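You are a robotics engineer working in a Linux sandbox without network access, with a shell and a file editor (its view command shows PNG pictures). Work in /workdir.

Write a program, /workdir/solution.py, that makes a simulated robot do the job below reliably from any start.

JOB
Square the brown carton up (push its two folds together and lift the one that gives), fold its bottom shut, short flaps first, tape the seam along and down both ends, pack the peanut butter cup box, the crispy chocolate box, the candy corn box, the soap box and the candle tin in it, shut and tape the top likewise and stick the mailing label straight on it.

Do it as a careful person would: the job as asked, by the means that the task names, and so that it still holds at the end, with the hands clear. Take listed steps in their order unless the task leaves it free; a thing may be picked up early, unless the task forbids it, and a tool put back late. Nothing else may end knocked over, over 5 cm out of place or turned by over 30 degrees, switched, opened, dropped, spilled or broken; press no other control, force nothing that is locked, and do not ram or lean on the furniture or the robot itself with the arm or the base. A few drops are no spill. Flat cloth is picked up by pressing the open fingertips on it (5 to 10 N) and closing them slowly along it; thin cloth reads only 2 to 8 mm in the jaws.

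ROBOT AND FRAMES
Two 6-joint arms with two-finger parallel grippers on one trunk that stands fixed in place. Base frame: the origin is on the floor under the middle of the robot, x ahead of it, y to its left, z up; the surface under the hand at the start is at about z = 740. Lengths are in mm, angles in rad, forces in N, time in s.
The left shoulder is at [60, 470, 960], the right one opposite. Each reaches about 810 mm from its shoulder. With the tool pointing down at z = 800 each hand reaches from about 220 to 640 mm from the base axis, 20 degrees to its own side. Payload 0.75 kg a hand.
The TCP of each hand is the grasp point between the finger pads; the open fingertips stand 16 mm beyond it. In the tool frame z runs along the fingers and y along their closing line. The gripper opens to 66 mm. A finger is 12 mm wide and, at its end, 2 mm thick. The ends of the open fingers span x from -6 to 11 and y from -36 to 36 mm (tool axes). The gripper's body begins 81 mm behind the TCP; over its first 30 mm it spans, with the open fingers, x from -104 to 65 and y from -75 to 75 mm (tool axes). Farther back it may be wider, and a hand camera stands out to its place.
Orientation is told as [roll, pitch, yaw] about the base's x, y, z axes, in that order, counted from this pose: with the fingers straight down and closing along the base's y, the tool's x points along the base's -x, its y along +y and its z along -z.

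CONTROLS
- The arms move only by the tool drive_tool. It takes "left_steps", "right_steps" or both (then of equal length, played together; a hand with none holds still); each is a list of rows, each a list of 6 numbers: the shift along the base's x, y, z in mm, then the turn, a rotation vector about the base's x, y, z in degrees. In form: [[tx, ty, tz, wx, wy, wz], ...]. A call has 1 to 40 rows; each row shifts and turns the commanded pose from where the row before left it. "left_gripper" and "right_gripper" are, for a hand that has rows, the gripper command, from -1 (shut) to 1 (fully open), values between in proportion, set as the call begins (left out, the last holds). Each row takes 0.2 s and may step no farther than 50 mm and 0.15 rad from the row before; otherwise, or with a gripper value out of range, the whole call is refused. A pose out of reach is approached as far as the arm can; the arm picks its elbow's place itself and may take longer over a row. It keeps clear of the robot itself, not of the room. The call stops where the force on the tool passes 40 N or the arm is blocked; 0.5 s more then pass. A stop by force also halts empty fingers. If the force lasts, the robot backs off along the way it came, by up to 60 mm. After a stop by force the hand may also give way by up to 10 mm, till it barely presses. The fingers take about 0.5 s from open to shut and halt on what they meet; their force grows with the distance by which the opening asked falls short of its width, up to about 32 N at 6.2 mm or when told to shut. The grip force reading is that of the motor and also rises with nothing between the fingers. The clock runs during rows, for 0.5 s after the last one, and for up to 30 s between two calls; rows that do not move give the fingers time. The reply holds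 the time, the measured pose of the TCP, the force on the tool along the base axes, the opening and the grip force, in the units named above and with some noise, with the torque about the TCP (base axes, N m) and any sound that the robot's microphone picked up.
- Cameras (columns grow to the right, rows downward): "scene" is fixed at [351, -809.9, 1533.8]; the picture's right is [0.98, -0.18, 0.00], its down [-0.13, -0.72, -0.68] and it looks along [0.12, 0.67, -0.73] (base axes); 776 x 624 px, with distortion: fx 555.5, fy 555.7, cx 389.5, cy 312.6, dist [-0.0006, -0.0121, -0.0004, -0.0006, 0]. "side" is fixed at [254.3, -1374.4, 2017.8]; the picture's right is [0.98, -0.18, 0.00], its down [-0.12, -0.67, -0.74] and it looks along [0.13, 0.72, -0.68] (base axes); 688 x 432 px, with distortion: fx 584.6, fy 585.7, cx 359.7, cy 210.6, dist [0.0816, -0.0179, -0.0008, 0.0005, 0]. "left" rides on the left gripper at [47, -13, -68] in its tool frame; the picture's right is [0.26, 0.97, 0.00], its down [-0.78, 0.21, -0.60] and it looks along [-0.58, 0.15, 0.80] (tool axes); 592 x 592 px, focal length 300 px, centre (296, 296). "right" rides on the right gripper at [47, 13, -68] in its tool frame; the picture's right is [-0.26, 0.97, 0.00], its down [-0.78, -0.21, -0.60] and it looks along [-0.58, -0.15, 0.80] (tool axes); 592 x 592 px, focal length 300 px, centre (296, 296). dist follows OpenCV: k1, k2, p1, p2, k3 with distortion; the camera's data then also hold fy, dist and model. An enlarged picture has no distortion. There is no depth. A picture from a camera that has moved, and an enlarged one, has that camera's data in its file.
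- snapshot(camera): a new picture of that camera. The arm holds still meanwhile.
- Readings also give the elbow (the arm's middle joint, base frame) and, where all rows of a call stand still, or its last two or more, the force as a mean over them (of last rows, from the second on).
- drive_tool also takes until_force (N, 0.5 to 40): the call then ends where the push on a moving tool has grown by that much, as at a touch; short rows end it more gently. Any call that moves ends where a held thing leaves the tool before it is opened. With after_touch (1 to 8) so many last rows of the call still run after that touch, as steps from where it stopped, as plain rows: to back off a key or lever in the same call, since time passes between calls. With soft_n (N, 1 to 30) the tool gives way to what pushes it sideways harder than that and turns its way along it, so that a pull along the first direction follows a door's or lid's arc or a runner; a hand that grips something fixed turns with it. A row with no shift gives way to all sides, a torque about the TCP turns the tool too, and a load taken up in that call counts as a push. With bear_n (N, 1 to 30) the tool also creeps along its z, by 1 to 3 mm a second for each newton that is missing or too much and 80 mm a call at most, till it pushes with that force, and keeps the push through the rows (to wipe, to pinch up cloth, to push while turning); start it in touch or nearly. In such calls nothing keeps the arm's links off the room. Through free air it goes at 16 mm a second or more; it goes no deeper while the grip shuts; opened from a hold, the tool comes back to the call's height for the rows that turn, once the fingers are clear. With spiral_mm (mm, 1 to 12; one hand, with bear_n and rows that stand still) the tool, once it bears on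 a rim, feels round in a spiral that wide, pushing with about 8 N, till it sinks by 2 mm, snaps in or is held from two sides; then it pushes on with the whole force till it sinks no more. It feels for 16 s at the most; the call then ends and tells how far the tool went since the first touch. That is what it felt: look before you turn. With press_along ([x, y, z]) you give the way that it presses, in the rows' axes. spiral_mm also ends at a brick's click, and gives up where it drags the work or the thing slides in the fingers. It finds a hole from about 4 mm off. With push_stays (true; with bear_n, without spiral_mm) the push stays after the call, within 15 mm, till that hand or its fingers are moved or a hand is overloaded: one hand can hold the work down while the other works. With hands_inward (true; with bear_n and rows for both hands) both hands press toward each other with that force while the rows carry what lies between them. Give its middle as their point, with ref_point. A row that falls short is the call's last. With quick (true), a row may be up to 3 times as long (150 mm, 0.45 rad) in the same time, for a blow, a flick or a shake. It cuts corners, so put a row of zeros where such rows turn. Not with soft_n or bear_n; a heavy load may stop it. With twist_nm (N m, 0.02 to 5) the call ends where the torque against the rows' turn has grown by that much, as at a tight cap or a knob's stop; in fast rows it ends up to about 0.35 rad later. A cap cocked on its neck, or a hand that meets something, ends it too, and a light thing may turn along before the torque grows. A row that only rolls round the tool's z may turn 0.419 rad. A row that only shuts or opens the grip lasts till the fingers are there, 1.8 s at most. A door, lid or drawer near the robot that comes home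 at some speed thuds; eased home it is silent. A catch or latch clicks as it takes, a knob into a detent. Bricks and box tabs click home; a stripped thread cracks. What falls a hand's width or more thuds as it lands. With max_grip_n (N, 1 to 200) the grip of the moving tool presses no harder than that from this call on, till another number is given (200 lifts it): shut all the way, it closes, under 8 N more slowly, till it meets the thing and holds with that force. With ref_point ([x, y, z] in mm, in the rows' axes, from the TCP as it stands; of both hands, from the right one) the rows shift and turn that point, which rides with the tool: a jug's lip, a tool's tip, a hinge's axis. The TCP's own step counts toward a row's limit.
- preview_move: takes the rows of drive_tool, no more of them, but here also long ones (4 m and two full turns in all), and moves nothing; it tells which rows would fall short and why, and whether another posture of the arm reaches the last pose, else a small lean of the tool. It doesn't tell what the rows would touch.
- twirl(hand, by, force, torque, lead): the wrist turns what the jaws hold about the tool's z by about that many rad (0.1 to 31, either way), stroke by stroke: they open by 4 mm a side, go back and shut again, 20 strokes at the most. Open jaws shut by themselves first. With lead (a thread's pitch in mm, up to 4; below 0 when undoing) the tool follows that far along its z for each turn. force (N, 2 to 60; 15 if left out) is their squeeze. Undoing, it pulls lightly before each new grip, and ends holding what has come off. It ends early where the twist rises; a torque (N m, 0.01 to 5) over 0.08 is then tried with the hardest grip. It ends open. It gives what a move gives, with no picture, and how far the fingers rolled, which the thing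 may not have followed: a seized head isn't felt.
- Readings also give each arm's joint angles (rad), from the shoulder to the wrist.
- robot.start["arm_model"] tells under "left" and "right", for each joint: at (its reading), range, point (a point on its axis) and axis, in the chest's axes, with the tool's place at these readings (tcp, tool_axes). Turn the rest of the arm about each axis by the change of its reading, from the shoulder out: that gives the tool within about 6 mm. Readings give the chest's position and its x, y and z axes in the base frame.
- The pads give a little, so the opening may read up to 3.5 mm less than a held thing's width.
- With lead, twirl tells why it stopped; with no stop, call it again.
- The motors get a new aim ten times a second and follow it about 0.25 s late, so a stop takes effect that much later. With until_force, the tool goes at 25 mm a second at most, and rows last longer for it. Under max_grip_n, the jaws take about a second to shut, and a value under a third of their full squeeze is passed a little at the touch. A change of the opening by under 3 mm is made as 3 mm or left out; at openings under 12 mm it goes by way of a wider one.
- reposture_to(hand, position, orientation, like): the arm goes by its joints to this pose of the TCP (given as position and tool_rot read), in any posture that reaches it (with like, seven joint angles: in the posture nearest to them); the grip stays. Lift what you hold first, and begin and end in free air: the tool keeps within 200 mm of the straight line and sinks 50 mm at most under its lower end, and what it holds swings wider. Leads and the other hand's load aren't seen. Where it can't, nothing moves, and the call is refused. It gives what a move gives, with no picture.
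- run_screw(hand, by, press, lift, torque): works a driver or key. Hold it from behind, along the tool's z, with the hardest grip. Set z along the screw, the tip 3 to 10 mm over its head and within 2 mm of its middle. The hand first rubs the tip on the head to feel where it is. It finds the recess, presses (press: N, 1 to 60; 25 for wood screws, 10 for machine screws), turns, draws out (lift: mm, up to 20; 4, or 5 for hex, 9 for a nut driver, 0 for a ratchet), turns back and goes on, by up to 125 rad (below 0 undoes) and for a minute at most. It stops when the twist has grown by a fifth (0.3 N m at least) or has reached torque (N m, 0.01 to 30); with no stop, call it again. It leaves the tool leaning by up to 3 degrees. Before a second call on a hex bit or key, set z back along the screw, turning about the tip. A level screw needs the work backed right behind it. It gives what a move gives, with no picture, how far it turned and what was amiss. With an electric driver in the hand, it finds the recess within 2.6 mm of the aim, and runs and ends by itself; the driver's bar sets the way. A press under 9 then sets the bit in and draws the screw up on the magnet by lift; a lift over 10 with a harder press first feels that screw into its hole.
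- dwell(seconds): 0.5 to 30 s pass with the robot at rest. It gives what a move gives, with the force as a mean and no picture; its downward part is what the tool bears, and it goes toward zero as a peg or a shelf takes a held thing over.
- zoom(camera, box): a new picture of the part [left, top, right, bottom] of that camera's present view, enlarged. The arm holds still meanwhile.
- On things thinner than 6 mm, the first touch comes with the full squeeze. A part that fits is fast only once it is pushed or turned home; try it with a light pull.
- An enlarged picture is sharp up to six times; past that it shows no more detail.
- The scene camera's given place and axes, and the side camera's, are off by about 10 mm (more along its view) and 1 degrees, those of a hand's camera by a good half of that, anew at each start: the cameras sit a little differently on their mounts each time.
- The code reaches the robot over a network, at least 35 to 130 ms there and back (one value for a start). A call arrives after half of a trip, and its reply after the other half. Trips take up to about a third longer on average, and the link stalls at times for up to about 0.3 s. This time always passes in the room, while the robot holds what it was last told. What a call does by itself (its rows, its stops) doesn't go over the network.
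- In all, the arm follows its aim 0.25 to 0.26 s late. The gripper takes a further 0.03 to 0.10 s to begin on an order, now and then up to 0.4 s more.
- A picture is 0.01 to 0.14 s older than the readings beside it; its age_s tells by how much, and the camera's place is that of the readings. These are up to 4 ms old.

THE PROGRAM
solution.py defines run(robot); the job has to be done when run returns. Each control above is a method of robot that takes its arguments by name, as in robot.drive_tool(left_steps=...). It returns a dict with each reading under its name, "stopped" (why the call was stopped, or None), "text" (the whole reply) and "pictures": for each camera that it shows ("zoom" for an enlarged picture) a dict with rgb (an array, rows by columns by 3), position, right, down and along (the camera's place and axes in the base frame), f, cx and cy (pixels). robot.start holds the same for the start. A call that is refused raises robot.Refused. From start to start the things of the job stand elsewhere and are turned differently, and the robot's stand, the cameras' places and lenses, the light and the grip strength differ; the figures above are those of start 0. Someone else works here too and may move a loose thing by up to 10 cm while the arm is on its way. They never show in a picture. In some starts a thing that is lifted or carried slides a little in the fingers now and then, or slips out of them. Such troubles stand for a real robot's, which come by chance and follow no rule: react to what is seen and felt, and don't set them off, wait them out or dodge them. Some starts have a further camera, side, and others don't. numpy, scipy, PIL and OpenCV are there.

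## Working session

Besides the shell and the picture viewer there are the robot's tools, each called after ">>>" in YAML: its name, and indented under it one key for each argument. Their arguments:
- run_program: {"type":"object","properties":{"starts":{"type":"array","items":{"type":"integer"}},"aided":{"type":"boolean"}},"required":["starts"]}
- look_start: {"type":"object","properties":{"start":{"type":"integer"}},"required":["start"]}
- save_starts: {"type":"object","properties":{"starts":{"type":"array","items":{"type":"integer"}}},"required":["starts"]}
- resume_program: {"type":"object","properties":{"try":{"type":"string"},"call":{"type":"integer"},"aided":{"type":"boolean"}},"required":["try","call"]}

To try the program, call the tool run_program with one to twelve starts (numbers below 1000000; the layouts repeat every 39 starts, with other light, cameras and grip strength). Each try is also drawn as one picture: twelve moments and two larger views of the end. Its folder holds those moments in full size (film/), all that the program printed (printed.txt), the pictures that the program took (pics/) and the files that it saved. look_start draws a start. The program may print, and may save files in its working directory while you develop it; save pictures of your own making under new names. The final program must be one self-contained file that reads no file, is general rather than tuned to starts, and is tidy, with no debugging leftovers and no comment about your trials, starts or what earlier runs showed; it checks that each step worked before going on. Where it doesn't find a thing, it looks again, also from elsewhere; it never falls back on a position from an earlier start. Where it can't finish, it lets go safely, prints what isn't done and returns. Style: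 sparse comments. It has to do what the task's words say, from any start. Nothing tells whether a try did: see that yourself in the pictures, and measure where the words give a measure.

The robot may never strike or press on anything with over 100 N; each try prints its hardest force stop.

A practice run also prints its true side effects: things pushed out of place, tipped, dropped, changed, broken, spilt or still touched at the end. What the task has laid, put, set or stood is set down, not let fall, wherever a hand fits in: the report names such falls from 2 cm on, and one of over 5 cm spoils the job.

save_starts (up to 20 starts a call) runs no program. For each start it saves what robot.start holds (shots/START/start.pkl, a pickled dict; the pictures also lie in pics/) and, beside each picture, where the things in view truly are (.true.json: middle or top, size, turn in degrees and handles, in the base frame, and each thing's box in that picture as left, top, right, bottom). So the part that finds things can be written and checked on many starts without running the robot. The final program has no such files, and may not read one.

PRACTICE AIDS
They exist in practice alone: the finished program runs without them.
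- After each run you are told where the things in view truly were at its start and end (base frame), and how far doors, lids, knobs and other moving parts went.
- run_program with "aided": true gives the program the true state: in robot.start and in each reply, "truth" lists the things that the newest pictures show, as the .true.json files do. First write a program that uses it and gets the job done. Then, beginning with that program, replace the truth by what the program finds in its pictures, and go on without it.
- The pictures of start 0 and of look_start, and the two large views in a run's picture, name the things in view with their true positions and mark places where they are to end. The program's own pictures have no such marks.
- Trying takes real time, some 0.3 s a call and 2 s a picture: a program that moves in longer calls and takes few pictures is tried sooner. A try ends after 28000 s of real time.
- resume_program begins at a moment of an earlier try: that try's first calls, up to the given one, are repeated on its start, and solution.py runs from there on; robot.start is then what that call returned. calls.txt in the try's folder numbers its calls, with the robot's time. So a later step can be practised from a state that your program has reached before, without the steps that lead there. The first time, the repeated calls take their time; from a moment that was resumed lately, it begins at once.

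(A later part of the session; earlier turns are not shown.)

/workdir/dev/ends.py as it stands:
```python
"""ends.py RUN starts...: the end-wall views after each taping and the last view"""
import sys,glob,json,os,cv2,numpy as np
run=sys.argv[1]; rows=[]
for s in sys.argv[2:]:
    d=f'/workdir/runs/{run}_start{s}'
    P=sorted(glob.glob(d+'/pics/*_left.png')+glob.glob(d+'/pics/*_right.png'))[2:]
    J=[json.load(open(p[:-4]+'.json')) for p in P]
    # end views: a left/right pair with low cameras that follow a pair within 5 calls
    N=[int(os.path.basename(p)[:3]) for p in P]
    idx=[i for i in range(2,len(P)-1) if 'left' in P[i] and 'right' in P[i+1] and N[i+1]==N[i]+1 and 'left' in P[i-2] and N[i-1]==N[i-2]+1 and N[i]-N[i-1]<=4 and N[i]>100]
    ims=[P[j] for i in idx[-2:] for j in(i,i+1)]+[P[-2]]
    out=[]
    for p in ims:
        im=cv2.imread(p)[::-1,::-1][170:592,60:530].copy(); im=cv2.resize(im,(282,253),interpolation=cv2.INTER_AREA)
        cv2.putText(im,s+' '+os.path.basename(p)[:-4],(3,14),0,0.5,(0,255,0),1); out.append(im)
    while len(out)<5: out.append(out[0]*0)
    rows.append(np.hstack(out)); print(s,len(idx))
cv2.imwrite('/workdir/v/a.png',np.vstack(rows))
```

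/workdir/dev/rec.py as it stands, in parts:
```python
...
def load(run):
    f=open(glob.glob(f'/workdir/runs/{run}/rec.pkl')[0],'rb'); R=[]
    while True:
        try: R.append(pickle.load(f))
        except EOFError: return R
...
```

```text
truly, at the end (base frame, mm): brown carton middle [436.0, 54.0, 792.0], turned -32.0 degrees; peanut butter cup box middle [348.0, -38.0, 761.0], turned 149.0 degrees; brown carton inside top [390.0, -19.0, 748.0], turned -32.0 degrees; crispy chocolate box middle [380.0, 27.0, 760.0], turned 148.0 degrees; candy corn box middle [378.0, 32.0, 788.0], turned 150.0 degrees; soap box middle [321.0, -20.0, 792.0], turned 149.0 degrees; candle tin middle [383.0, -54.0, 791.0], turned 83.0 degrees; mailing label middle [378.0, -61.0, 845.0], turned 58.0 degrees; brown carton left top flap middle [327.0, 22.0, 839.0], turned to 89.9 degrees (shut 90.0, open 0.0); brown carton back top flap middle [372.0, -60.0, 843.0], turned to 90.2 degrees (shut 90.0, open 0.0); brown carton front top flap middle [413.0, 18.0, 843.0], turned to 90.2 degrees (shut 90.0, open 0.0); brown carton back wall middle [349.0, -96.0, 792.0], turned to 92.2 degrees (shut 90.0, open 0.0); brown carton right top flap middle [459.0, -64.0, 836.0], turned to 94.7 degrees (shut 90.0, open 0.0); brown carton left wall middle [289.0, 43.0, 792.0], turned to 87.8 degrees (shut 90.0, open 0.0); brown carton right wall middle [496.0, -86.0, 792.0], turned to 87.8 degrees (shut 90.0, open 0.0); brown carton left bottom flap middle [327.0, 22.0, 745.0], turned to 89.7 degrees (shut 90.0, open 0.0)
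truly, parts that move: brown carton front bottom flap turns from 90 (shut) to 0 (open) degrees: 0 at the start, 0 to 90.5 on the way, 90 at the end; brown carton left bottom flap turns from 90 (shut) to 0 (open) degrees: 0 at the start, -0.2 to 155.8 on the way, 89.7 at the end; brown carton back bottom flap turns from 90 (shut) to 0 (open) degrees: 0 at the start, 0 to 90.6 on the way, 90 at the end; brown carton left wall turns from 90 (shut) to 0 (open) degrees: 2 at the start, 2 to 135 on the way, 87.8 at the end; brown carton back wall turns from 90 (shut) to 0 (open) degrees: 178 at the start, 45 to 178 on the way, 92.2 at the end; brown carton right bottom flap turns from 90 (shut) to 0 (open) degrees: -0 at the start, -0.1 to 157 on the way, 91.1 at the end; brown carton right wall turns from 90 (shut) to 0 (open) degrees: 2 at the start, 2 to 135 on the way, 87.8 at the end; brown carton front top flap turns from 90 (shut) to 0 (open) degrees: 0 at the start, 0 to 90.3 on the way, 90.2 at the end
The label is 0.3 degrees off straight.
The job is done.

start 187: the program ran to its end; ended at 1052 s after 542 calls; force stops 0; side effects: none; picture: runs/118_start187/film.png
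truly, at the start (base frame, mm): brown carton middle [441.0, 113.0, 742.0], turned -96.0 degrees; peanut butter cup box middle [463.0, 361.0, 760.0], turned 174.0 degrees; brown carton inside top [397.0, 118.0, 828.0], turned -96.0 degrees; crispy chocolate box middle [474.0, 454.0, 759.0], turned 176.0 degrees; candy corn box middle [598.0, 346.0, 761.0], turned 171.0 degrees; soap box middle [603.0, 439.0, 761.0], turned 174.0 degrees; candle tin middle [691.0, 391.0, 764.0], turned 84.0 degrees; mailing label middle [458.0, -446.0, 821.0], turned -88.0 degrees; brown carton back bottom flap middle [331.0, -46.0, 752.0], turned to 0.0 degrees (shut 90.0, open 0.0); brown carton right bottom flap middle [332.0, -82.0, 745.0], turned to -0.0 degrees (shut 90.0, open 0.0); brown carton back wall middle [425.0, -56.0, 752.0], turned to 178.0 degrees (shut 90.0, open 0.0); brown carton right wall middle [421.0, -91.0, 745.0], turned to 2.0 degrees (shut 90.0, open 0.0); brown carton front bottom flap middle [348.0, 123.0, 742.0], turned to 0.0 degrees (shut 90.0, open 0.0); brown carton back top flap middle [518.0, -65.0, 752.0], turned to 0.0 degrees (shut 90.0, open 0.0); brown carton right top flap middle [511.0, -99.0, 745.0], turned to -0.0 degrees (shut 90.0, open 0.0); brown carton left bottom flap middle [355.0, 157.0, 749.0], turned to 0.0 degrees (shut 90.0, open 0.0)
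truly, at the end (base frame, mm): brown carton middle [436.0, 57.0, 792.0], turned -31.0 degrees; peanut butter cup box middle [347.0, -34.0, 761.0], turned 151.0 degrees; crispy chocolate box middle [386.0, 30.0, 760.0], turned 148.0 degrees; candy corn box middle [381.0, 33.0, 788.0], turned 149.0 degrees; soap box middle [322.0, -20.0, 792.0], turned 150.0 degrees; mailing label middle [381.0, -57.0, 845.0], turned 59.0 degrees; brown carton back top flap middle [374.0, -58.0, 843.0], turned to 90.2 degrees (shut 90.0, open 0.0); brown carton left top flap middle [328.0, 23.0, 839.0], turned to 89.9 degrees (shut 90.0, open 0.0); brown carton front top flap middle [414.0, 20.0, 843.0], turned to 90.1 degrees (shut 90.0, open 0.0); brown carton back wall middle [352.0, -95.0, 792.0], turned to 92.2 degrees (shut 90.0, open 0.0); brown carton right top flap middle [461.0, -61.0, 836.0], turned to 93.7 degrees (shut 90.0, open 0.0); brown carton left wall middle [290.0, 44.0, 792.0], turned to 87.8 degrees (shut 90.0, open 0.0); brown carton right wall middle [498.0, -82.0, 792.0], turned to 87.8 degrees (shut 90.0, open 0.0); black tape gun middle [450.0, -306.0, 775.0], turned 1.0 degrees; brown carton left bottom flap middle [328.0, 23.0, 745.0], turned to 89.7 degrees (shut 90.0, open 0.0); brown carton back bottom flap middle [374.0, -58.0, 742.0], turned to 90.0 degrees (shut 90.0, open 0.0)
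truly, parts that move: brown carton back bottom flap turns from 90 (shut) to 0 (open) degrees: 0 at the start, 0 to 90.5 on the way, 90 at the end; brown carton right bottom flap turns from 90 (shut) to 0 (open) degrees: -0 at the start, -0.6 to 153.3 on the way, 89.7 at the end; brown carton back wall turns from 90 (shut) to 0 (open) degrees: 178 at the start, 45 to 178 on the way, 92.2 at the end; brown carton right wall turns from 90 (shut) to 0 (open) degrees: 2 at the start, 2 to 135 on the way, 87.8 at the end; brown carton front bottom flap turns from 90 (shut) to 0 (open) degrees: 0 at the start, 0 to 90.6 on the way, 90 at the end; brown carton back top flap turns from 90 (shut) to 0 (open) degrees: 0 at the start, 0 to 90.3 on the way, 90.2 at the end; brown carton right top flap turns from 90 (shut) to 0 (open) degrees: -0 at the start, -0.5 to 154.9 on the way, 93.7 at the end; brown carton left bottom flap turns from 90 (shut) to 0 (open) degrees: 0 at the start, -0.3 to 156.7 on the way, 89.7 at the end
The label is 0.0 degrees off straight.
The job is done.

start 188: the program ran to its end; ended at 1019 s after 513 calls; force stops 0; side effects: none; picture: runs/118_start188/film.png
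truly, at the start (base frame, mm): brown carton middle [451.0, 26.0, 742.0], turned -101.0 degrees; peanut butter cup box middle [360.0, 431.0, 760.0], turned 133.0 degrees; brown carton inside top [407.0, 35.0, 828.0], turned -101.0 degrees; crispy chocolate box middle [429.0, 494.0, 759.0], turned 135.0 degrees; candy corn box middle [452.0, 331.0, 761.0], turned 130.0 degrees; soap box middle [517.0, 398.0, 761.0], turned 133.0 degrees; candle tin middle [552.0, 304.0, 764.0], turned 43.0 degrees; mailing label middle [424.0, -491.0, 821.0], turned -92.0 degrees; brown carton front bottom flap middle [359.0, 45.0, 742.0], turned to 0.0 degrees (shut 90.0, open 0.0); brown carton left bottom flap middle [370.0, 79.0, 749.0], turned to 0.0 degrees (shut 90.0, open 0.0); brown carton back bottom flap middle [326.0, -122.0, 752.0], turned to 0.0 degrees (shut 90.0, open 0.0); brown carton left wall middle [458.0, 61.0, 749.0], turned to 2.0 degrees (shut 90.0, open 0.0); brown carton back wall middle [418.0, -140.0, 752.0], turned to 178.0 degrees (shut 90.0, open 0.0); brown carton right bottom flap middle [323.0, -157.0, 745.0], turned to -0.0 degrees (shut 90.0, open 0.0); brown carton right wall middle [411.0, -175.0, 745.0], turned to 2.0 degrees (shut 90.0, open 0.0); brown carton left top flap middle [546.0, 43.0, 749.0], turned to 0.0 degrees (shut 90.0, open 0.0)
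truly, at the end (base frame, mm): brown carton middle [423.0, 63.0, 792.0], turned -30.0 degrees; peanut butter cup box middle [337.0, -30.0, 761.0], turned 151.0 degrees; brown carton inside top [381.0, -13.0, 748.0], turned -30.0 degrees; candy corn box middle [368.0, 40.0, 788.0], turned 152.0 degrees; soap box middle [313.0, -15.0, 792.0], turned 151.0 degrees; candle tin middle [373.0, -44.0, 791.0], turned 32.0 degrees; mailing label middle [366.0, -49.0, 845.0], turned 60.0 degrees; brown carton back top flap middle [365.0, -54.0, 843.0], turned to 90.1 degrees (shut 90.0, open 0.0); brown carton left top flap middle [316.0, 26.0, 839.0], turned to 89.9 degrees (shut 90.0, open 0.0); brown carton front top flap middle [402.0, 25.0, 843.0], turned to 90.1 degrees (shut 90.0, open 0.0); brown carton back wall middle [343.0, -91.0, 792.0], turned to 92.2 degrees (shut 90.0, open 0.0); brown carton right top flap middle [451.0, -54.0, 836.0], turned to 94.1 degrees (shut 90.0, open 0.0); brown carton left wall middle [277.0, 46.0, 792.0], turned to 87.8 degrees (shut 90.0, open 0.0); brown carton right wall middle [489.0, -74.0, 792.0], turned to 87.8 degrees (shut 90.0, open 0.0); brown carton left bottom flap middle [316.0, 26.0, 745.0], turned to 89.7 degrees (shut 90.0, open 0.0); brown carton back bottom flap middle [365.0, -54.0, 742.0], turned to 90.0 degrees (shut 90.0, open 0.0)
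truly, parts that move: brown carton front bottom flap turns from 90 (shut) to 0 (open) degrees: 0 at the start, 0 to 90.6 on the way, 90 at the end; brown carton left bottom flap turns from 90 (shut) to 0 (open) degrees: 0 at the start, -0.4 to 154.1 on the way, 89.7 at the end; brown carton back bottom flap turns from 90 (shut) to 0 (open) degrees: 0 at the start, 0 to 90.6 on the way, 90 at the end; brown carton left wall turns from 90 (shut) to 0 (open) degrees: 2 at the start, 2 to 135 on the way, 87.8 at the end; brown carton back wall turns from 90 (shut) to 0 (open) degrees: 178 at the start, 45 to 178 on the way, 92.2 at the end; brown carton right bottom flap turns from 90 (shut) to 0 (open) degrees: -0 at the start, -0.2 to 156.6 on the way, 91 at the end; brown carton right wall turns from 90 (shut) to 0 (open) degrees: 2 at the start, 2 to 135 on the way, 87.8 at the end; brown carton left top flap turns from 90 (shut) to 0 (open) degrees: 0 at the start, -0.1 to 104 on the way, 89.9 at the end
The label is 0.0 degrees off straight.
The job is done.

start 189: the program ran to its end; ended at 1074 s after 514 calls; force stops 0; side effects: none; picture: runs/118_start189/film.png
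truly, at the start (base frame, mm): brown carton middle [431.0, 67.0, 742.0], turned -112.0 degrees; peanut butter cup box middle [551.0, 517.0, 760.0], turned 16.0 degrees; brown carton inside top [390.0, 84.0, 828.0], turned -112.0 degrees; crispy chocolate box middle [576.0, 427.0, 759.0], turned 18.0 degrees; candy corn box middle [421.0, 479.0, 761.0], turned 13.0 degrees; soap box middle [451.0, 391.0, 761.0], turned 16.0 degrees; candle tin middle [351.0, 402.0, 764.0], turned -74.0 degrees; mailing label middle [400.0, -462.0, 821.0], turned -101.0 degrees; label feeder middle [426.0, -467.0, 783.0], turned -101.0 degrees; tool board middle [409.0, -389.0, 743.0], turned -101.0 degrees; black tape gun middle [421.0, -321.0, 775.0], turned -11.0 degrees; treat board middle [472.0, 447.0, 743.0], turned -74.0 degrees; brown carton left bottom flap middle [362.0, 134.0, 749.0], turned to 0.0 degrees (shut 90.0, open 0.0)
truly, at the end (base frame, mm): brown carton middle [419.0, 62.0, 792.0], turned -30.0 degrees; peanut butter cup box middle [332.0, -27.0, 761.0], turned -29.0 degrees; brown carton inside top [377.0, -13.0, 748.0], turned -30.0 degrees; crispy chocolate box middle [366.0, 37.0, 760.0], turned -30.0 degrees; candy corn box middle [361.0, 41.0, 788.0], turned -28.0 degrees; soap box middle [305.0, -11.0, 790.0], turned -30.0 degrees; candle tin middle [364.0, -39.0, 793.0], turned -90.0 degrees; mailing label middle [360.0, -50.0, 845.0], turned 60.0 degrees; brown carton back top flap middle [361.0, -54.0, 843.0], turned to 90.1 degrees (shut 90.0, open 0.0); brown carton left top flap middle [312.0, 25.0, 839.0], turned to 89.8 degrees (shut 90.0, open 0.0); brown carton front top flap middle [398.0, 25.0, 843.0], turned to 90.1 degrees (shut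 90.0, open 0.0); brown carton back wall middle [340.0, -92.0, 792.0], turned to 92.2 degrees (shut 90.0, open 0.0); brown carton right top flap middle [447.0, -55.0, 836.0], turned to 94.6 degrees (shut 90.0, open 0.0); brown carton left wall middle [273.0, 45.0, 792.0], turned to 87.8 degrees (shut 90.0, open 0.0); brown carton right wall middle [486.0, -75.0, 792.0], turned to 87.8 degrees (shut 90.0, open 0.0); black tape gun middle [421.0, -322.0, 775.0], turned -11.0 degrees
truly, parts that move: brown carton left bottom flap turns from 90 (shut) to 0 (open) degrees: 0 at the start, -0.7 to 156.2 on the way, 89.7 at the end; brown carton left wall turns from 90 (shut) to 0 (open) degrees: 2 at the start, 2 to 135 on the way, 87.8 at the end; brown carton front bottom flap turns from 90 (shut) to 0 (open) degrees: 0 at the start, 0 to 90.5 on the way, 90 at the end; brown carton left top flap turns from 90 (shut) to 0 (open) degrees: 0 at the start, -0.8 to 102.7 on the way, 89.8 at the end; brown carton right top flap turns from 90 (shut) to 0 (open) degrees: -0 at the start, -0.3 to 156.4 on the way, 94.6 at the end; brown carton back top flap turns from 90 (shut) to 0 (open) degrees: 0 at the start, 0 to 90.3 on the way, 90.1 at the end; brown carton right wall turns from 90 (shut) to 0 (open) degrees: 2 at the start, 2 to 135 on the way, 87.8 at the end; brown carton back wall turns from 90 (shut) to 0 (open) degrees: 178 at the start, 45 to 178 on the way, 92.2 at the end
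Trying to tape the top: the tape gun does not sit in the hand as it should
The label is 0.3 degrees off straight.
The job is done.

start 190: the program ran to its end; ended at 1399 s after 718 calls; force stops 0; side effects: none; picture: runs/118_start190/film.png
truly, at the start (base frame, mm): brown carton middle [364.0, 151.0, 742.0], turned -66.0 degrees; peanut butter cup box middle [626.0, 501.0, 760.0], turned -10.0 degrees; brown carton inside top [323.0, 133.0, 829.0], turned -66.0 degrees; crispy chocolate box middle [611.0, 409.0, 759.0], turned -8.0 degrees; candy corn box middle [493.0, 523.0, 761.0], turned -13.0 degrees; soap box middle [482.0, 431.0, 761.0], turned -10.0 degrees; candle tin middle [397.0, 484.0, 764.0], turned -100.0 degrees; mailing label middle [448.0, -359.0, 821.0], turned -80.0 degrees; brown carton back bottom flap middle [348.0, -43.0, 752.0], turned to 0.0 degrees (shut 90.0, open 0.0); brown carton front bottom flap middle [278.0, 112.0, 742.0], turned to -0.0 degrees (shut 90.0, open 0.0); brown carton left bottom flap middle [267.0, 146.0, 749.0], turned to 0.0 degrees (shut 90.0, open 0.0); brown carton right bottom flap middle [366.0, -73.0, 745.0], turned to 0.2 degrees (shut 90.0, open 0.0); brown carton back wall middle [433.0, -4.0, 752.0], turned to 178.0 degrees (shut 90.0, open 0.0); brown carton left wall middle [349.0, 183.0, 749.0], turned to 2.0 degrees (shut 90.0, open 0.0); treat board middle [525.0, 472.0, 743.0], turned -100.0 degrees; brown carton right wall middle [448.0, -36.0, 745.0], turned to 2.0 degrees (shut 90.0, open 0.0)
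truly, at the end (base frame, mm): brown carton middle [406.0, 84.0, 792.0], turned -26.0 degrees; peanut butter cup box middle [324.0, -13.0, 761.0], turned -24.0 degrees; brown carton inside top [368.0, 6.0, 748.0], turned -26.0 degrees; crispy chocolate box middle [354.0, 53.0, 760.0], turned -28.0 degrees; candy corn box middle [350.0, 54.0, 788.0], turned -26.0 degrees; soap box middle [301.0, -1.0, 792.0], turned -24.0 degrees; candle tin middle [360.0, -31.0, 790.0], turned -126.0 degrees; mailing label middle [359.0, -34.0, 845.0], turned 64.0 degrees; brown carton back top flap middle [354.0, -36.0, 843.0], turned to 90.2 degrees (shut 90.0, open 0.0); brown carton left top flap middle [300.0, 41.0, 839.0], turned to 89.9 degrees (shut 90.0, open 0.0); brown carton front top flap middle [387.0, 45.0, 843.0], turned to 90.2 degrees (shut 90.0, open 0.0); brown carton back wall middle [335.0, -75.0, 792.0], turned to 92.2 degrees (shut 90.0, open 0.0); brown carton right top flap middle [440.0, -32.0, 837.0], turned to 92.6 degrees (shut 90.0, open 0.0); brown carton left wall middle [261.0, 58.0, 792.0], turned to 87.8 degrees (shut 90.0, open 0.0); black tape gun middle [427.0, -223.0, 775.0], turned 11.0 degrees; brown carton right wall middle [480.0, -49.0, 792.0], turned to 87.8 degrees (shut 90.0, open 0.0)
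truly, parts that move: brown carton back bottom flap turns from 90 (shut) to 0 (open) degrees: 0 at the start, -1.4 to 90.4 on the way, 90 at the end; brown carton front bottom flap turns from 90 (shut) to 0 (open) degrees: -0 at the start, -0 to 90.5 on the way, 90 at the end; brown carton left bottom flap turns from 90 (shut) to 0 (open) degrees: 0 at the start, -0.3 to 154.9 on the way, 89.7 at the end; brown carton right bottom flap turns from 90 (shut) to 0 (open) degrees: 0.2 at the start, 0 to 155.2 on the way, 89.7 at the end; brown carton back wall turns from 90 (shut) to 0 (open) degrees: 178 at the start, 45 to 178 on the way, 92.2 at the end; brown carton left wall turns from 90 (shut) to 0 (open) degrees: 2 at the start, 2 to 135 on the way, 87.8 at the end; brown carton right wall turns from 90 (shut) to 0 (open) degrees: 2 at the start, 2 to 135 on the way, 87.8 at the end; brown carton left top flap turns from 90 (shut) to 0 (open) degrees: 0 at the start, -0.4 to 102 on the way, 89.9 at the end
Trying to tape the bottom: the tape does not cover the seam and both ends
Trying to tape the bottom: the tape does not cover the seam and both ends
Trying to pack the candle tin: stopped in row 5 (left hand): the held thing left the tool; the commanded pose is now the measured one
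The label is 0.3 degrees off straight.
The job is done.

start 191: the program ran to its end; ended at 1294 s after 653 calls; force stops 0; side effects: none; picture: runs/118_start191/film.png
truly, at the start (base frame, mm): brown carton middle [489.0, 175.0, 742.0], turned -90.0 degrees; peanut butter cup box middle [438.0, 590.0, 760.0], turned 101.0 degrees; brown carton inside top [444.0, 175.0, 828.0], turned -90.0 degrees; crispy chocolate box middle [529.0, 609.0, 759.0], turned 103.0 degrees; candy corn box middle [465.0, 458.0, 761.0], turned 98.0 degrees; soap box middle [555.0, 481.0, 761.0], turned 101.0 degrees; candle tin middle [536.0, 383.0, 764.0], turned 11.0 degrees; mailing label middle [514.0, -369.0, 821.0], turned -90.0 degrees; brown carton back bottom flap middle [395.0, 5.0, 752.0], turned to 0.0 degrees (shut 90.0, open 0.0); brown carton right bottom flap middle [399.0, -30.0, 745.0], turned to -0.0 degrees (shut 90.0, open 0.0); brown carton front bottom flap middle [395.0, 175.0, 742.0], turned to 0.0 degrees (shut 90.0, open 0.0); brown carton left bottom flap middle [399.0, 210.0, 749.0], turned to 0.0 degrees (shut 90.0, open 0.0); brown carton back wall middle [489.0, 5.0, 752.0], turned to 178.0 degrees (shut 90.0, open 0.0); brown carton right wall middle [489.0, -30.0, 745.0], turned to 2.0 degrees (shut 90.0, open 0.0); brown carton left wall middle [489.0, 210.0, 749.0], turned to 2.0 degrees (shut 90.0, open 0.0); brown carton back top flap middle [583.0, 5.0, 752.0], turned to 0.0 degrees (shut 90.0, open 0.0)
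truly, at the end (base frame, mm): brown carton middle [421.0, 68.0, 792.0], turned -29.0 degrees; peanut butter cup box middle [336.0, -31.0, 761.0], turned 152.0 degrees; brown carton inside top [379.0, -8.0, 748.0], turned -29.0 degrees; crispy chocolate box middle [362.0, 43.0, 760.0], turned 151.0 degrees; candy corn box middle [365.0, 47.0, 788.0], turned 152.0 degrees; soap box middle [311.0, -6.0, 792.0], turned 151.0 degrees; candle tin middle [372.0, -37.0, 791.0], turned -2.0 degrees; mailing label middle [364.0, -47.0, 845.0], turned 61.0 degrees; brown carton back top flap middle [364.0, -49.0, 843.0], turned to 90.2 degrees (shut 90.0, open 0.0); brown carton left top flap middle [314.0, 30.0, 839.0], turned to 89.9 degrees (shut 90.0, open 0.0); brown carton front top flap middle [401.0, 30.0, 843.0], turned to 90.2 degrees (shut 90.0, open 0.0); brown carton back wall middle [343.0, -87.0, 792.0], turned to 92.2 degrees (shut 90.0, open 0.0); brown carton right top flap middle [450.0, -49.0, 836.0], turned to 93.7 degrees (shut 90.0, open 0.0); brown carton left wall middle [275.0, 50.0, 792.0], turned to 87.8 degrees (shut 90.0, open 0.0); brown carton right wall middle [489.0, -68.0, 792.0], turned to 87.8 degrees (shut 90.0, open 0.0); brown carton left bottom flap middle [314.0, 30.0, 745.0], turned to 89.7 degrees (shut 90.0, open 0.0)
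truly, parts that move: brown carton back bottom flap turns from 90 (shut) to 0 (open) degrees: 0 at the start, 0 to 90.5 on the way, 90 at the end; brown carton right bottom flap turns from 90 (shut) to 0 (open) degrees: -0 at the start, -0.7 to 155.6 on the way, 90.5 at the end; brown carton front bottom flap turns from 90 (shut) to 0 (open) degrees: 0 at the start, 0 to 90.5 on the way, 90 at the end; brown carton left bottom flap turns from 90 (shut) to 0 (open) degrees: 0 at the start, -0.1 to 154.6 on the way, 89.7 at the end; brown carton back wall turns from 90 (shut) to 0 (open) degrees: 178 at the start, 45 to 178 on the way, 92.2 at the end; brown carton right wall turns from 90 (shut) to 0 (open) degrees: 2 at the start, 2 to 135 on the way, 87.8 at the end; brown carton left wall turns from 90 (shut) to 0 (open) degrees: 2 at the start, 2 to 135 on the way, 87.8 at the end; brown carton back top flap turns from 90 (shut) to 0 (open) degrees: 0 at the start, -1.2 to 90.3 on the way, 90.2 at the end
Trying to tape the bottom: the tape does not cover the seam and both ends
Trying to pack the candy corn box: stopped in row 5 (left hand): the held thing left the tool; the commanded pose is now the measured one
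Trying to pack the candle tin: stopped in row 1 (left hand): the held thing left the tool; the commanded pose is now the measured one
The label is 0.6 degrees off straight.
The job is done.

start 192: the program ran to its end; ended at 1118 s after 533 calls; force stops 0; side effects: none; picture: runs/118_start192/film.png
truly, at the start (base frame, mm): brown carton middle [389.0, 225.0, 742.0], turned -90.0 degrees; peanut butter cup box middle [385.0, 532.0, 760.0], turned 166.0 degrees; brown carton inside top [344.0, 225.0, 828.0], turned -90.0 degrees; crispy chocolate box middle [407.0, 622.0, 759.0], turned 168.0 degrees; candy corn box middle [516.0, 500.0, 761.0], turned 163.0 degrees; soap box middle [534.0, 591.0, 761.0], turned 166.0 degrees; candle tin middle [615.0, 532.0, 764.0], turned 76.0 degrees; mailing label middle [414.0, -319.0, 821.0], turned -90.0 degrees; brown carton back bottom flap middle [295.0, 55.0, 752.0], turned to 0.0 degrees (shut 90.0, open 0.0); brown carton right bottom flap middle [299.0, 20.0, 745.0], turned to -0.0 degrees (shut 90.0, open 0.0); brown carton back wall middle [389.0, 55.0, 752.0], turned to 178.0 degrees (shut 90.0, open 0.0); brown carton right wall middle [389.0, 20.0, 745.0], turned to 2.0 degrees (shut 90.0, open 0.0); brown carton back top flap middle [483.0, 55.0, 752.0], turned to 0.0 degrees (shut 90.0, open 0.0); brown carton right top flap middle [479.0, 20.0, 745.0], turned to -0.0 degrees (shut 90.0, open 0.0); brown carton front bottom flap middle [295.0, 225.0, 742.0], turned to 0.0 degrees (shut 90.0, open 0.0); brown carton left bottom flap middle [299.0, 260.0, 749.0], turned to 0.0 degrees (shut 90.0, open 0.0)
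truly, at the end (base frame, mm): brown carton middle [357.0, 116.0, 792.0], turned -22.0 degrees; peanut butter cup box middle [282.0, 8.0, 761.0], turned 160.0 degrees; brown carton inside top [324.0, 36.0, 748.0], turned -22.0 degrees; crispy chocolate box middle [302.0, 85.0, 760.0], turned 159.0 degrees; candy corn box middle [318.0, 87.0, 787.0], turned 154.0 degrees; soap box middle [247.0, 34.0, 790.0], turned 158.0 degrees; candle tin middle [313.0, 6.0, 793.0], turned 48.0 degrees; mailing label middle [311.0, -1.0, 845.0], turned 67.0 degrees; brown carton back top flap middle [313.0, -7.0, 843.0], turned to 90.2 degrees (shut 90.0, open 0.0); brown carton front top flap middle [340.0, 77.0, 843.0], turned to 90.2 degrees (shut 90.0, open 0.0); brown carton left top flap middle [254.0, 66.0, 839.0], turned to 89.9 degrees (shut 90.0, open 0.0); brown carton back wall middle [296.0, -46.0, 792.0], turned to 92.2 degrees (shut 90.0, open 0.0); brown carton right top flap middle [399.0, 4.0, 839.0], turned to 90.0 degrees (shut 90.0, open 0.0); brown carton left wall middle [214.0, 81.0, 792.0], turned to 87.8 degrees (shut 90.0, open 0.0); black tape gun middle [410.0, -178.0, 775.0], turned 0.0 degrees; brown carton right wall middle [439.0, -11.0, 792.0], turned to 87.8 degrees (shut 90.0, open 0.0)
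truly, parts that move: brown carton back bottom flap turns from 90 (shut) to 0 (open) degrees: 0 at the start, 0 to 90.6 on the way, 90 at the end; brown carton right bottom flap turns from 90 (shut) to 0 (open) degrees: -0 at the start, -3.8 to 156.7 on the way, 90.9 at the end; brown carton back wall turns from 90 (shut) to 0 (open) degrees: 178 at the start, 45 to 178 on the way, 92.2 at the end; brown carton right wall turns from 90 (shut) to 0 (open) degrees: 2 at the start, 2 to 135 on the way, 87.8 at the end; brown carton back top flap turns from 90 (shut) to 0 (open) degrees: 0 at the start, -0.7 to 90.3 on the way, 90.2 at the end; brown carton right top flap turns from 90 (shut) to 0 (open) degrees: -0 at the start, -0.1 to 148.8 on the way, 90 at the end; brown carton front bottom flap turns from 90 (shut) to 0 (open) degrees: 0 at the start, 0 to 90.6 on the way, 90 at the end; brown carton left bottom flap turns from 90 (shut) to 0 (open) degrees: 0 at the start, -3.6 to 155.9 on the way, 89.7 at the end
Trying to pack the crispy chocolate box: stopped in row 5 (left hand): the held thing left the tool; the commanded pose is now the measured one
The label is 0.7 degrees off straight.
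The job is done.
```

```bash
cd /workdir
sed -i 's/for i in idx\[-2:\] for j/for i in (idx if os.environ.get("ALL") else idx[-2:]) for j/; s/^    rows.append(np.hstack(out)); print(s,len(idx))/    while len(out)%5: out.append(out[0]*0)\n    rows+=[np.hstack(out[i:i+5]) for i in range(0,len(out),5)]; print(s,len(idx))/' dev/ends.py && ALL=1 python3 dev/ends.py 118 190 191
```

```text
190 4
191 3
```

View /workdir/v/a.png

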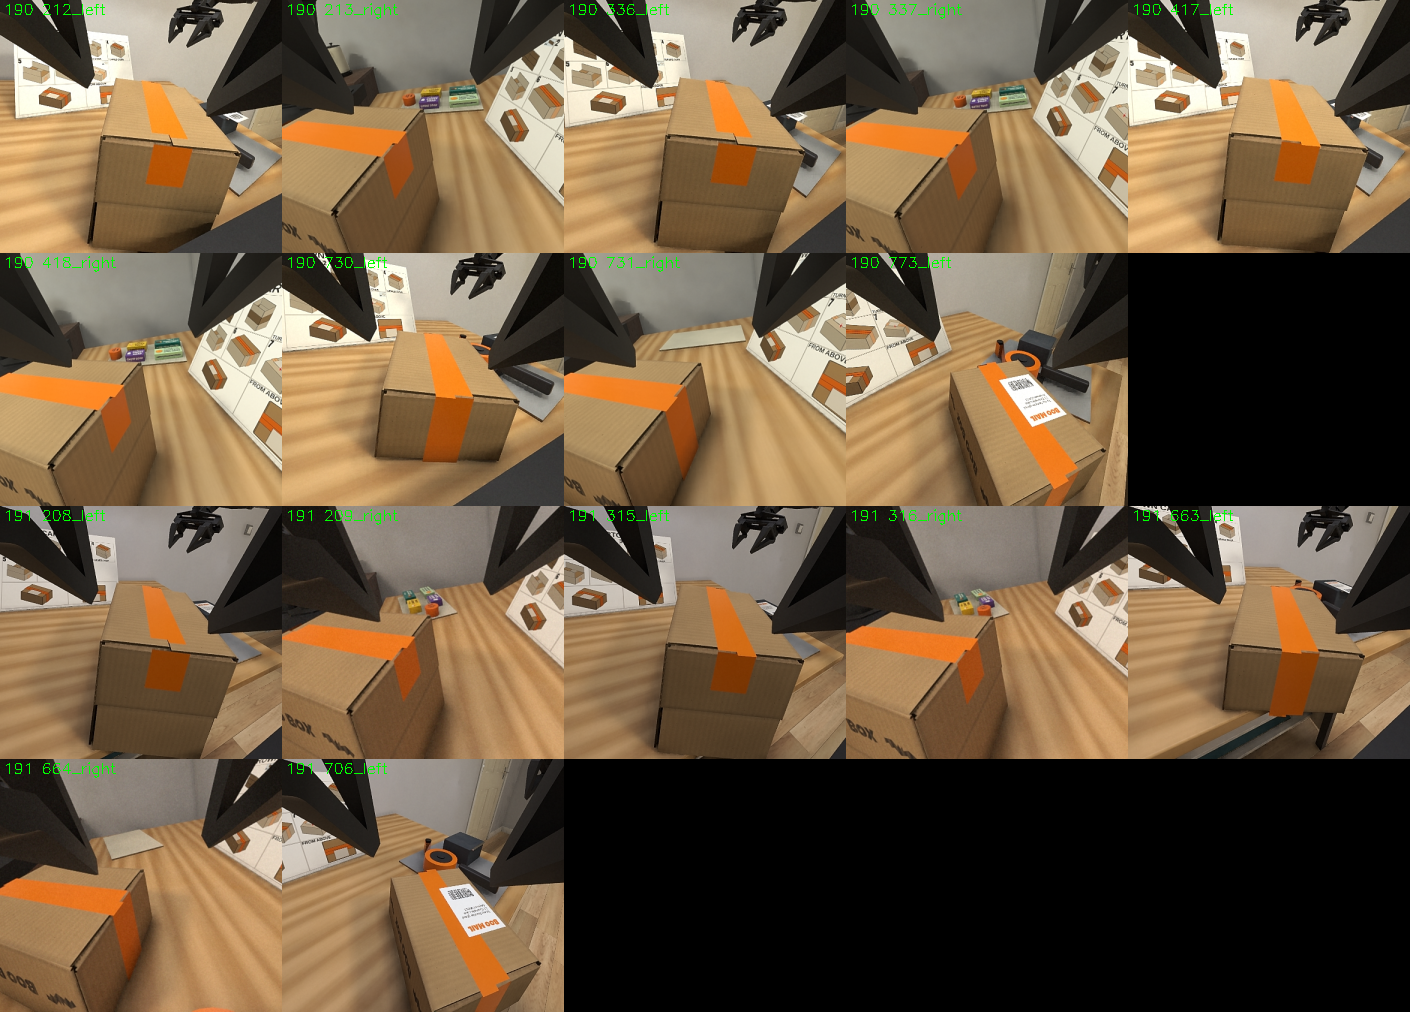

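```bash
cd /workdir && grep -n "def tape_track" -A16 src/d_paths.py; grep -n "def bare_spots" -A26 src/e2_finding.py src/c*.py | cut -d- -f3- | head -40; cat > /tmp/p.py <<'EOF'
import sys,glob,json,os,cv2,numpy as np
out=[]
for s in (181,187,188):
    d=f'/workdir/runs/118_start{s}'
    P=sorted(glob.glob(d+'/pics/*_left.png'))[1:]
    Z=[(p,json.load(open(p[:-4]+'.json'))) for p in P]
    ins=[p for p,j in Z if j['position'][2]<990 and abs(j['position'][1])<170 and 250<int(os.path.basename(p)[:3])<440]
    print(s,[os.path.basename(p) for p in ins])
    for p in ins[-5:]:
        im=cv2.resize(cv2.imread(p),(260,260),interpolation=cv2.INTER_AREA); cv2.putText(im,f'{s} '+os.path.basename(p)[:-4],(3,14),0,0.5,(0,255,0),1); out.append(im)
    while len(out)%5: out.append(out[0]*0)
cv2.imwrite('/workdir/v/a.png',np.vstack([np.hstack(out[i:i+5]) for i in range(0,len(out),5)]))
EOF
python3 /tmp/p.py
```

```text
src/e2_finding.py:99:def bare_spots(views, box, top):
    """How many spots along the seam and down its two ends show no tape."""
    spots = [(Z, t, top) for t in range(-110, 111, 20)]
    spots += [(s * Y, s * (HALF_T + SKIN), top - drop) for s in (1, -1) for drop in (12, 30, 48)]

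    def redness(view, outward, t, z):
        points = box.world(vec([[-10, t, z], [0, t, z], [10, t, z]]))
        facing = unit(view.eye.p - points[0, 1]) @ box.R @ outward > 0.25
        return facing * np.median(sample(view.tints, view.project(points) / 2)[..., 0])
    return sum(max(redness(view, *spot) for view in views) < 0.24 for spot in spots)
181 ['268_left.png', '295_left.png', '322_left.png', '348_left.png', '389_left.png']
187 ['284_left.png', '312_left.png', '341_left.png', '369_left.png', '413_left.png']
188 ['291_left.png', '318_left.png', '344_left.png', '373_left.png', '398_left.png']
```

View /workdir/v/a.png

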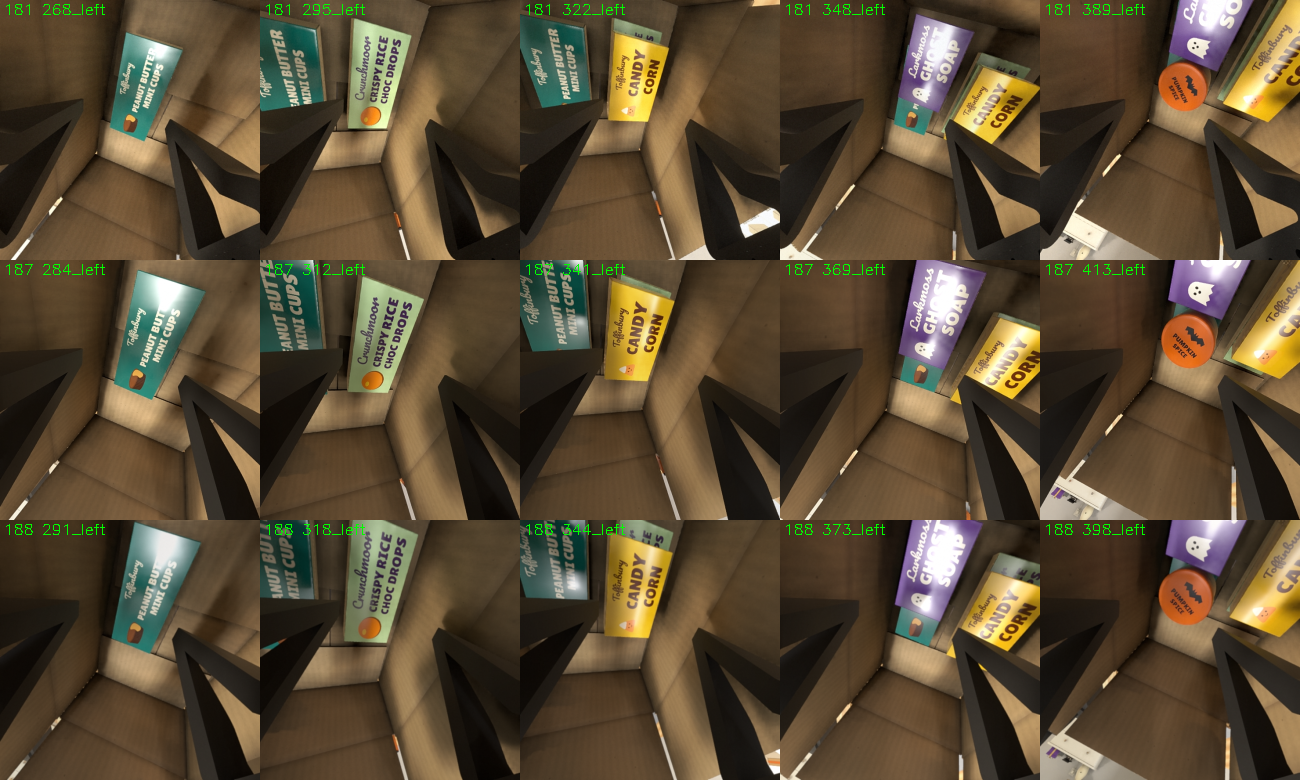

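```bash
cd /workdir && grep -n "def tape_track" -A16 src/*.py | cut -d- -f3-; grep -n "class Grasp" -A40 src/d_paths.py | cut -d- -f2-; sed -n 292,362p src/f_job.py
```

```text
src/e_plan.py:24:def tape_track(top):
    """Up one end, along the seam and down the other end: the roller's t and z, the handle's lean, the rips heard."""
    wall, z = HALF_T + SKIN + ROLLER, top + ROLLER
    return ([(-wall, top - drop, lean, rips) for rips, (drop, lean) in enumerate([(46, -7), (29, -6), (10, -3)], 1)],
            [(t, z, np.interp(t, [-106, -55, 114], [4, 15, 36]), (t + 132) // 20)
             for t in (-106, -83, -55, -20, 15, 50, 80, 114)],
            [(wall, top - drop, lean, rips) for rips, (drop, lean) in enumerate([(12, 46), (31, 48), (48, 48)], 1)])


def room_needed(carton):
    """The rectangles that the carton and the hands at it take up."""
    if carton.shape in RIM:
        return [(carton.place, np.add(FOOTPRINT, 45))]
    return [(carton.place.moved(45), (HALF_OPEN + 45, HALF_FLAT)), (carton.place, (30, HALF_FLAT + 110))]


class Bench:
179:class Grasp:
    """Where the tape gun is in the right hand: its roller and its axes, in tool axes."""
    ON_HANDLE = Pose(vec(-184, 33, -9), rot(Y, -38) @ DOWN @ rot(Z, 180))

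    def __init__(self, pivot=0, slide=ZERO, twist=0):
        self.pivot, self.slide = pivot, slide
        self.R = rot(Y, -pivot) @ self.ON_HANDLE.R.T @ rot(Z, twist)
        self.roller = slide - self.R @ self.ON_HANDLE.p
        self.loads = [(-4.5 * Z, self.roller + self.R @ vec(-112, 45, 0))]

    def gun(self, tool):
        return tool @ Pose(self.roller, self.R)

    def rolling(self, box, t, z, lean, force=ZERO):
        """The roller in the seam's plane, the handle leaning ahead."""
        gun = rot(X, -lean) @ np.column_stack([-Z, -Y, -X])
        return box.tip((0, t, z), gun @ self.R.T, force, self.roller)

    def lying(self, gun, above=0):
        """The gun on its side; the hand is canted round the handle, which keeps the wrist from straightening."""
        def make(cant, lift=0):
            handle = self.ON_HANDLE.p
            return gun.tip(handle + (GUN_Z + lift) * Z, rot(X, -cant) @ self.R.T, point=self.roller + self.R @ handle)
        cant = easiest(lambda cant: 3.52 - inverse('right', make(cant))[3] % (2 * np.pi), range(0, 18, 2))
        return make(cant + 0.15 * min(above, 180), above + 0.3 * cant)


def on_handle(gun, above=0):
    return gun.tip((-225, 33, GUN_Z - 18 + above), DOWN)


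def holding(treat, base, R, lean):
    """On a treat whose underside has its middle at base."""
    return placed(base + R @ vec(-treat.offset, 0, treat.height - 16), R @ leaning(0, lean))


def picking(treat, place, level):
    """The pose that takes the treat, and its lean; that is more than the treat's own where it lies far off."""
    inward = bearing(SHOULDER['left'] - place.at())
    heading = inward + wrap(place.yaw - inward, 180) * (treat.length > treat.width)

        angles = steps(first['left'], 90, 5)
        self.move({'left': [long('left', angle) for angle in angles],
                   'right': [long('right', 90, press=4, side=0.6 * balance(angle)) for angle in angles]}, speed=8)
        self.hold_long_flaps(t)

    def hold_long_flaps(self, t):
        box, rim = self.box, self.rim
        self.move(by_hand(lambda h: on_long_flap(h, box, rim, 90, press=2, t=t)))
        self.wait(10)
        self.move(both(lambda h, angle: on_long_flap(h, box, rim, angle, 6, t=t), steps(90, 40, 10)))
        self.inspect()

    # ------------------------------------------------------------ taping

    def spot_gun(self):
        self.bench.gun = found(self.look(['right']), gun_model(), self.bench.gun, 130, 45, 'tape gun')
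        return self.bench.gun

    def reach_for_gun(self):
        """Comes down over the handle, looking from two heights; tells whether it can be taken where it lies."""
        if self.attempt:
            self.bench.gun = self.seek('right', 'tape gun', gun_model(), self.bench.gun, 90, 180)
        if self.bench.room_to_take(self.bench.gun, self.gun_home):
            self.swing({'right': Grasp().lying(self.bench.gun, 150)}, right_gripper=1)
            gun = self.spot_gun()
            for _ in range(3):
                if self.bench.room_to_take(gun, self.gun_home):
                    self.move({'right': Grasp().lying(gun, 60)})
                    self.settle(['right'])
                    if gun.near(gun := self.spot_gun(), 8, 4):
                        return True
        return False

    def slide_gun_home(self):
        """Takes the gun's handle from straight above and draws it back to its place, the head sliding."""
        self.rise(['right'])
        self.approach({'right': on_handle(self.bench.gun, 75)}, right_gripper=1)
        gun, home = self.spot_gun(), self.gun_home
        self.move({'right': [on_handle(gun, 75), on_handle(gun)]}, speed=8, right_gripper=0.5)
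        self.grip(['right'], 0, 5, max_grip_n=200)
        self.move({'right': [on_handle(gun.toward(home, share), 10) for share in (0, 0.5, 1)] + [on_handle(home, 2)]},
                  speed=6, turn=2)
        self.bench.gun = home
        self.grip(['right'], 50, 3)
        self.rise(['right'])

    def take_gun(self):
        if not self.reach_for_gun():
            self.slide_gun_home()
            if not self.reach_for_gun():
                raise Trouble('there is no room to take the tape gun')
        right, plain, gun = self.arms['right'], Grasp(), self.bench.gun
        self.move({'right': plain.lying(gun, 40)}, speed=12, right_gripper=0.5)
        self.move({'right': plain.lying(gun, 10)}, speed=8)
        self.settle(['right'])
        self.move({'right': plain.lying(gun)}, speed=4)
        self.grip(['right'], 0, 5, max_grip_n=200)
        if not 17 < right.opening < 31:
            raise Trouble('the handle of the tape gun is not in the hand')
        self.grasp = Grasp(4)
        right.loads = self.grasp.loads
        self.move({'right': [plain.lying(gun, above) for above in (25, 60, 100, 150)]}, speed=10)

    def return_gun(self):
        right, grasp, plain, home, top = self.arms['right'], self.grasp, Grasp(), self.gun_home, self.rim + SKIN
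        t, z = self.box.local(right.goal.at(grasp.roller))[1:]
        seated = right.point is not TIP
        if seated:
            way = [(t + 12 * np.sign(t), z + 18, np.interp(t, [-136, 136], [-10, 35]))]
            self.move({'right': grasp.rolling(self.box, *way[0])}, speed=6)
            self.withdraw('left')
```

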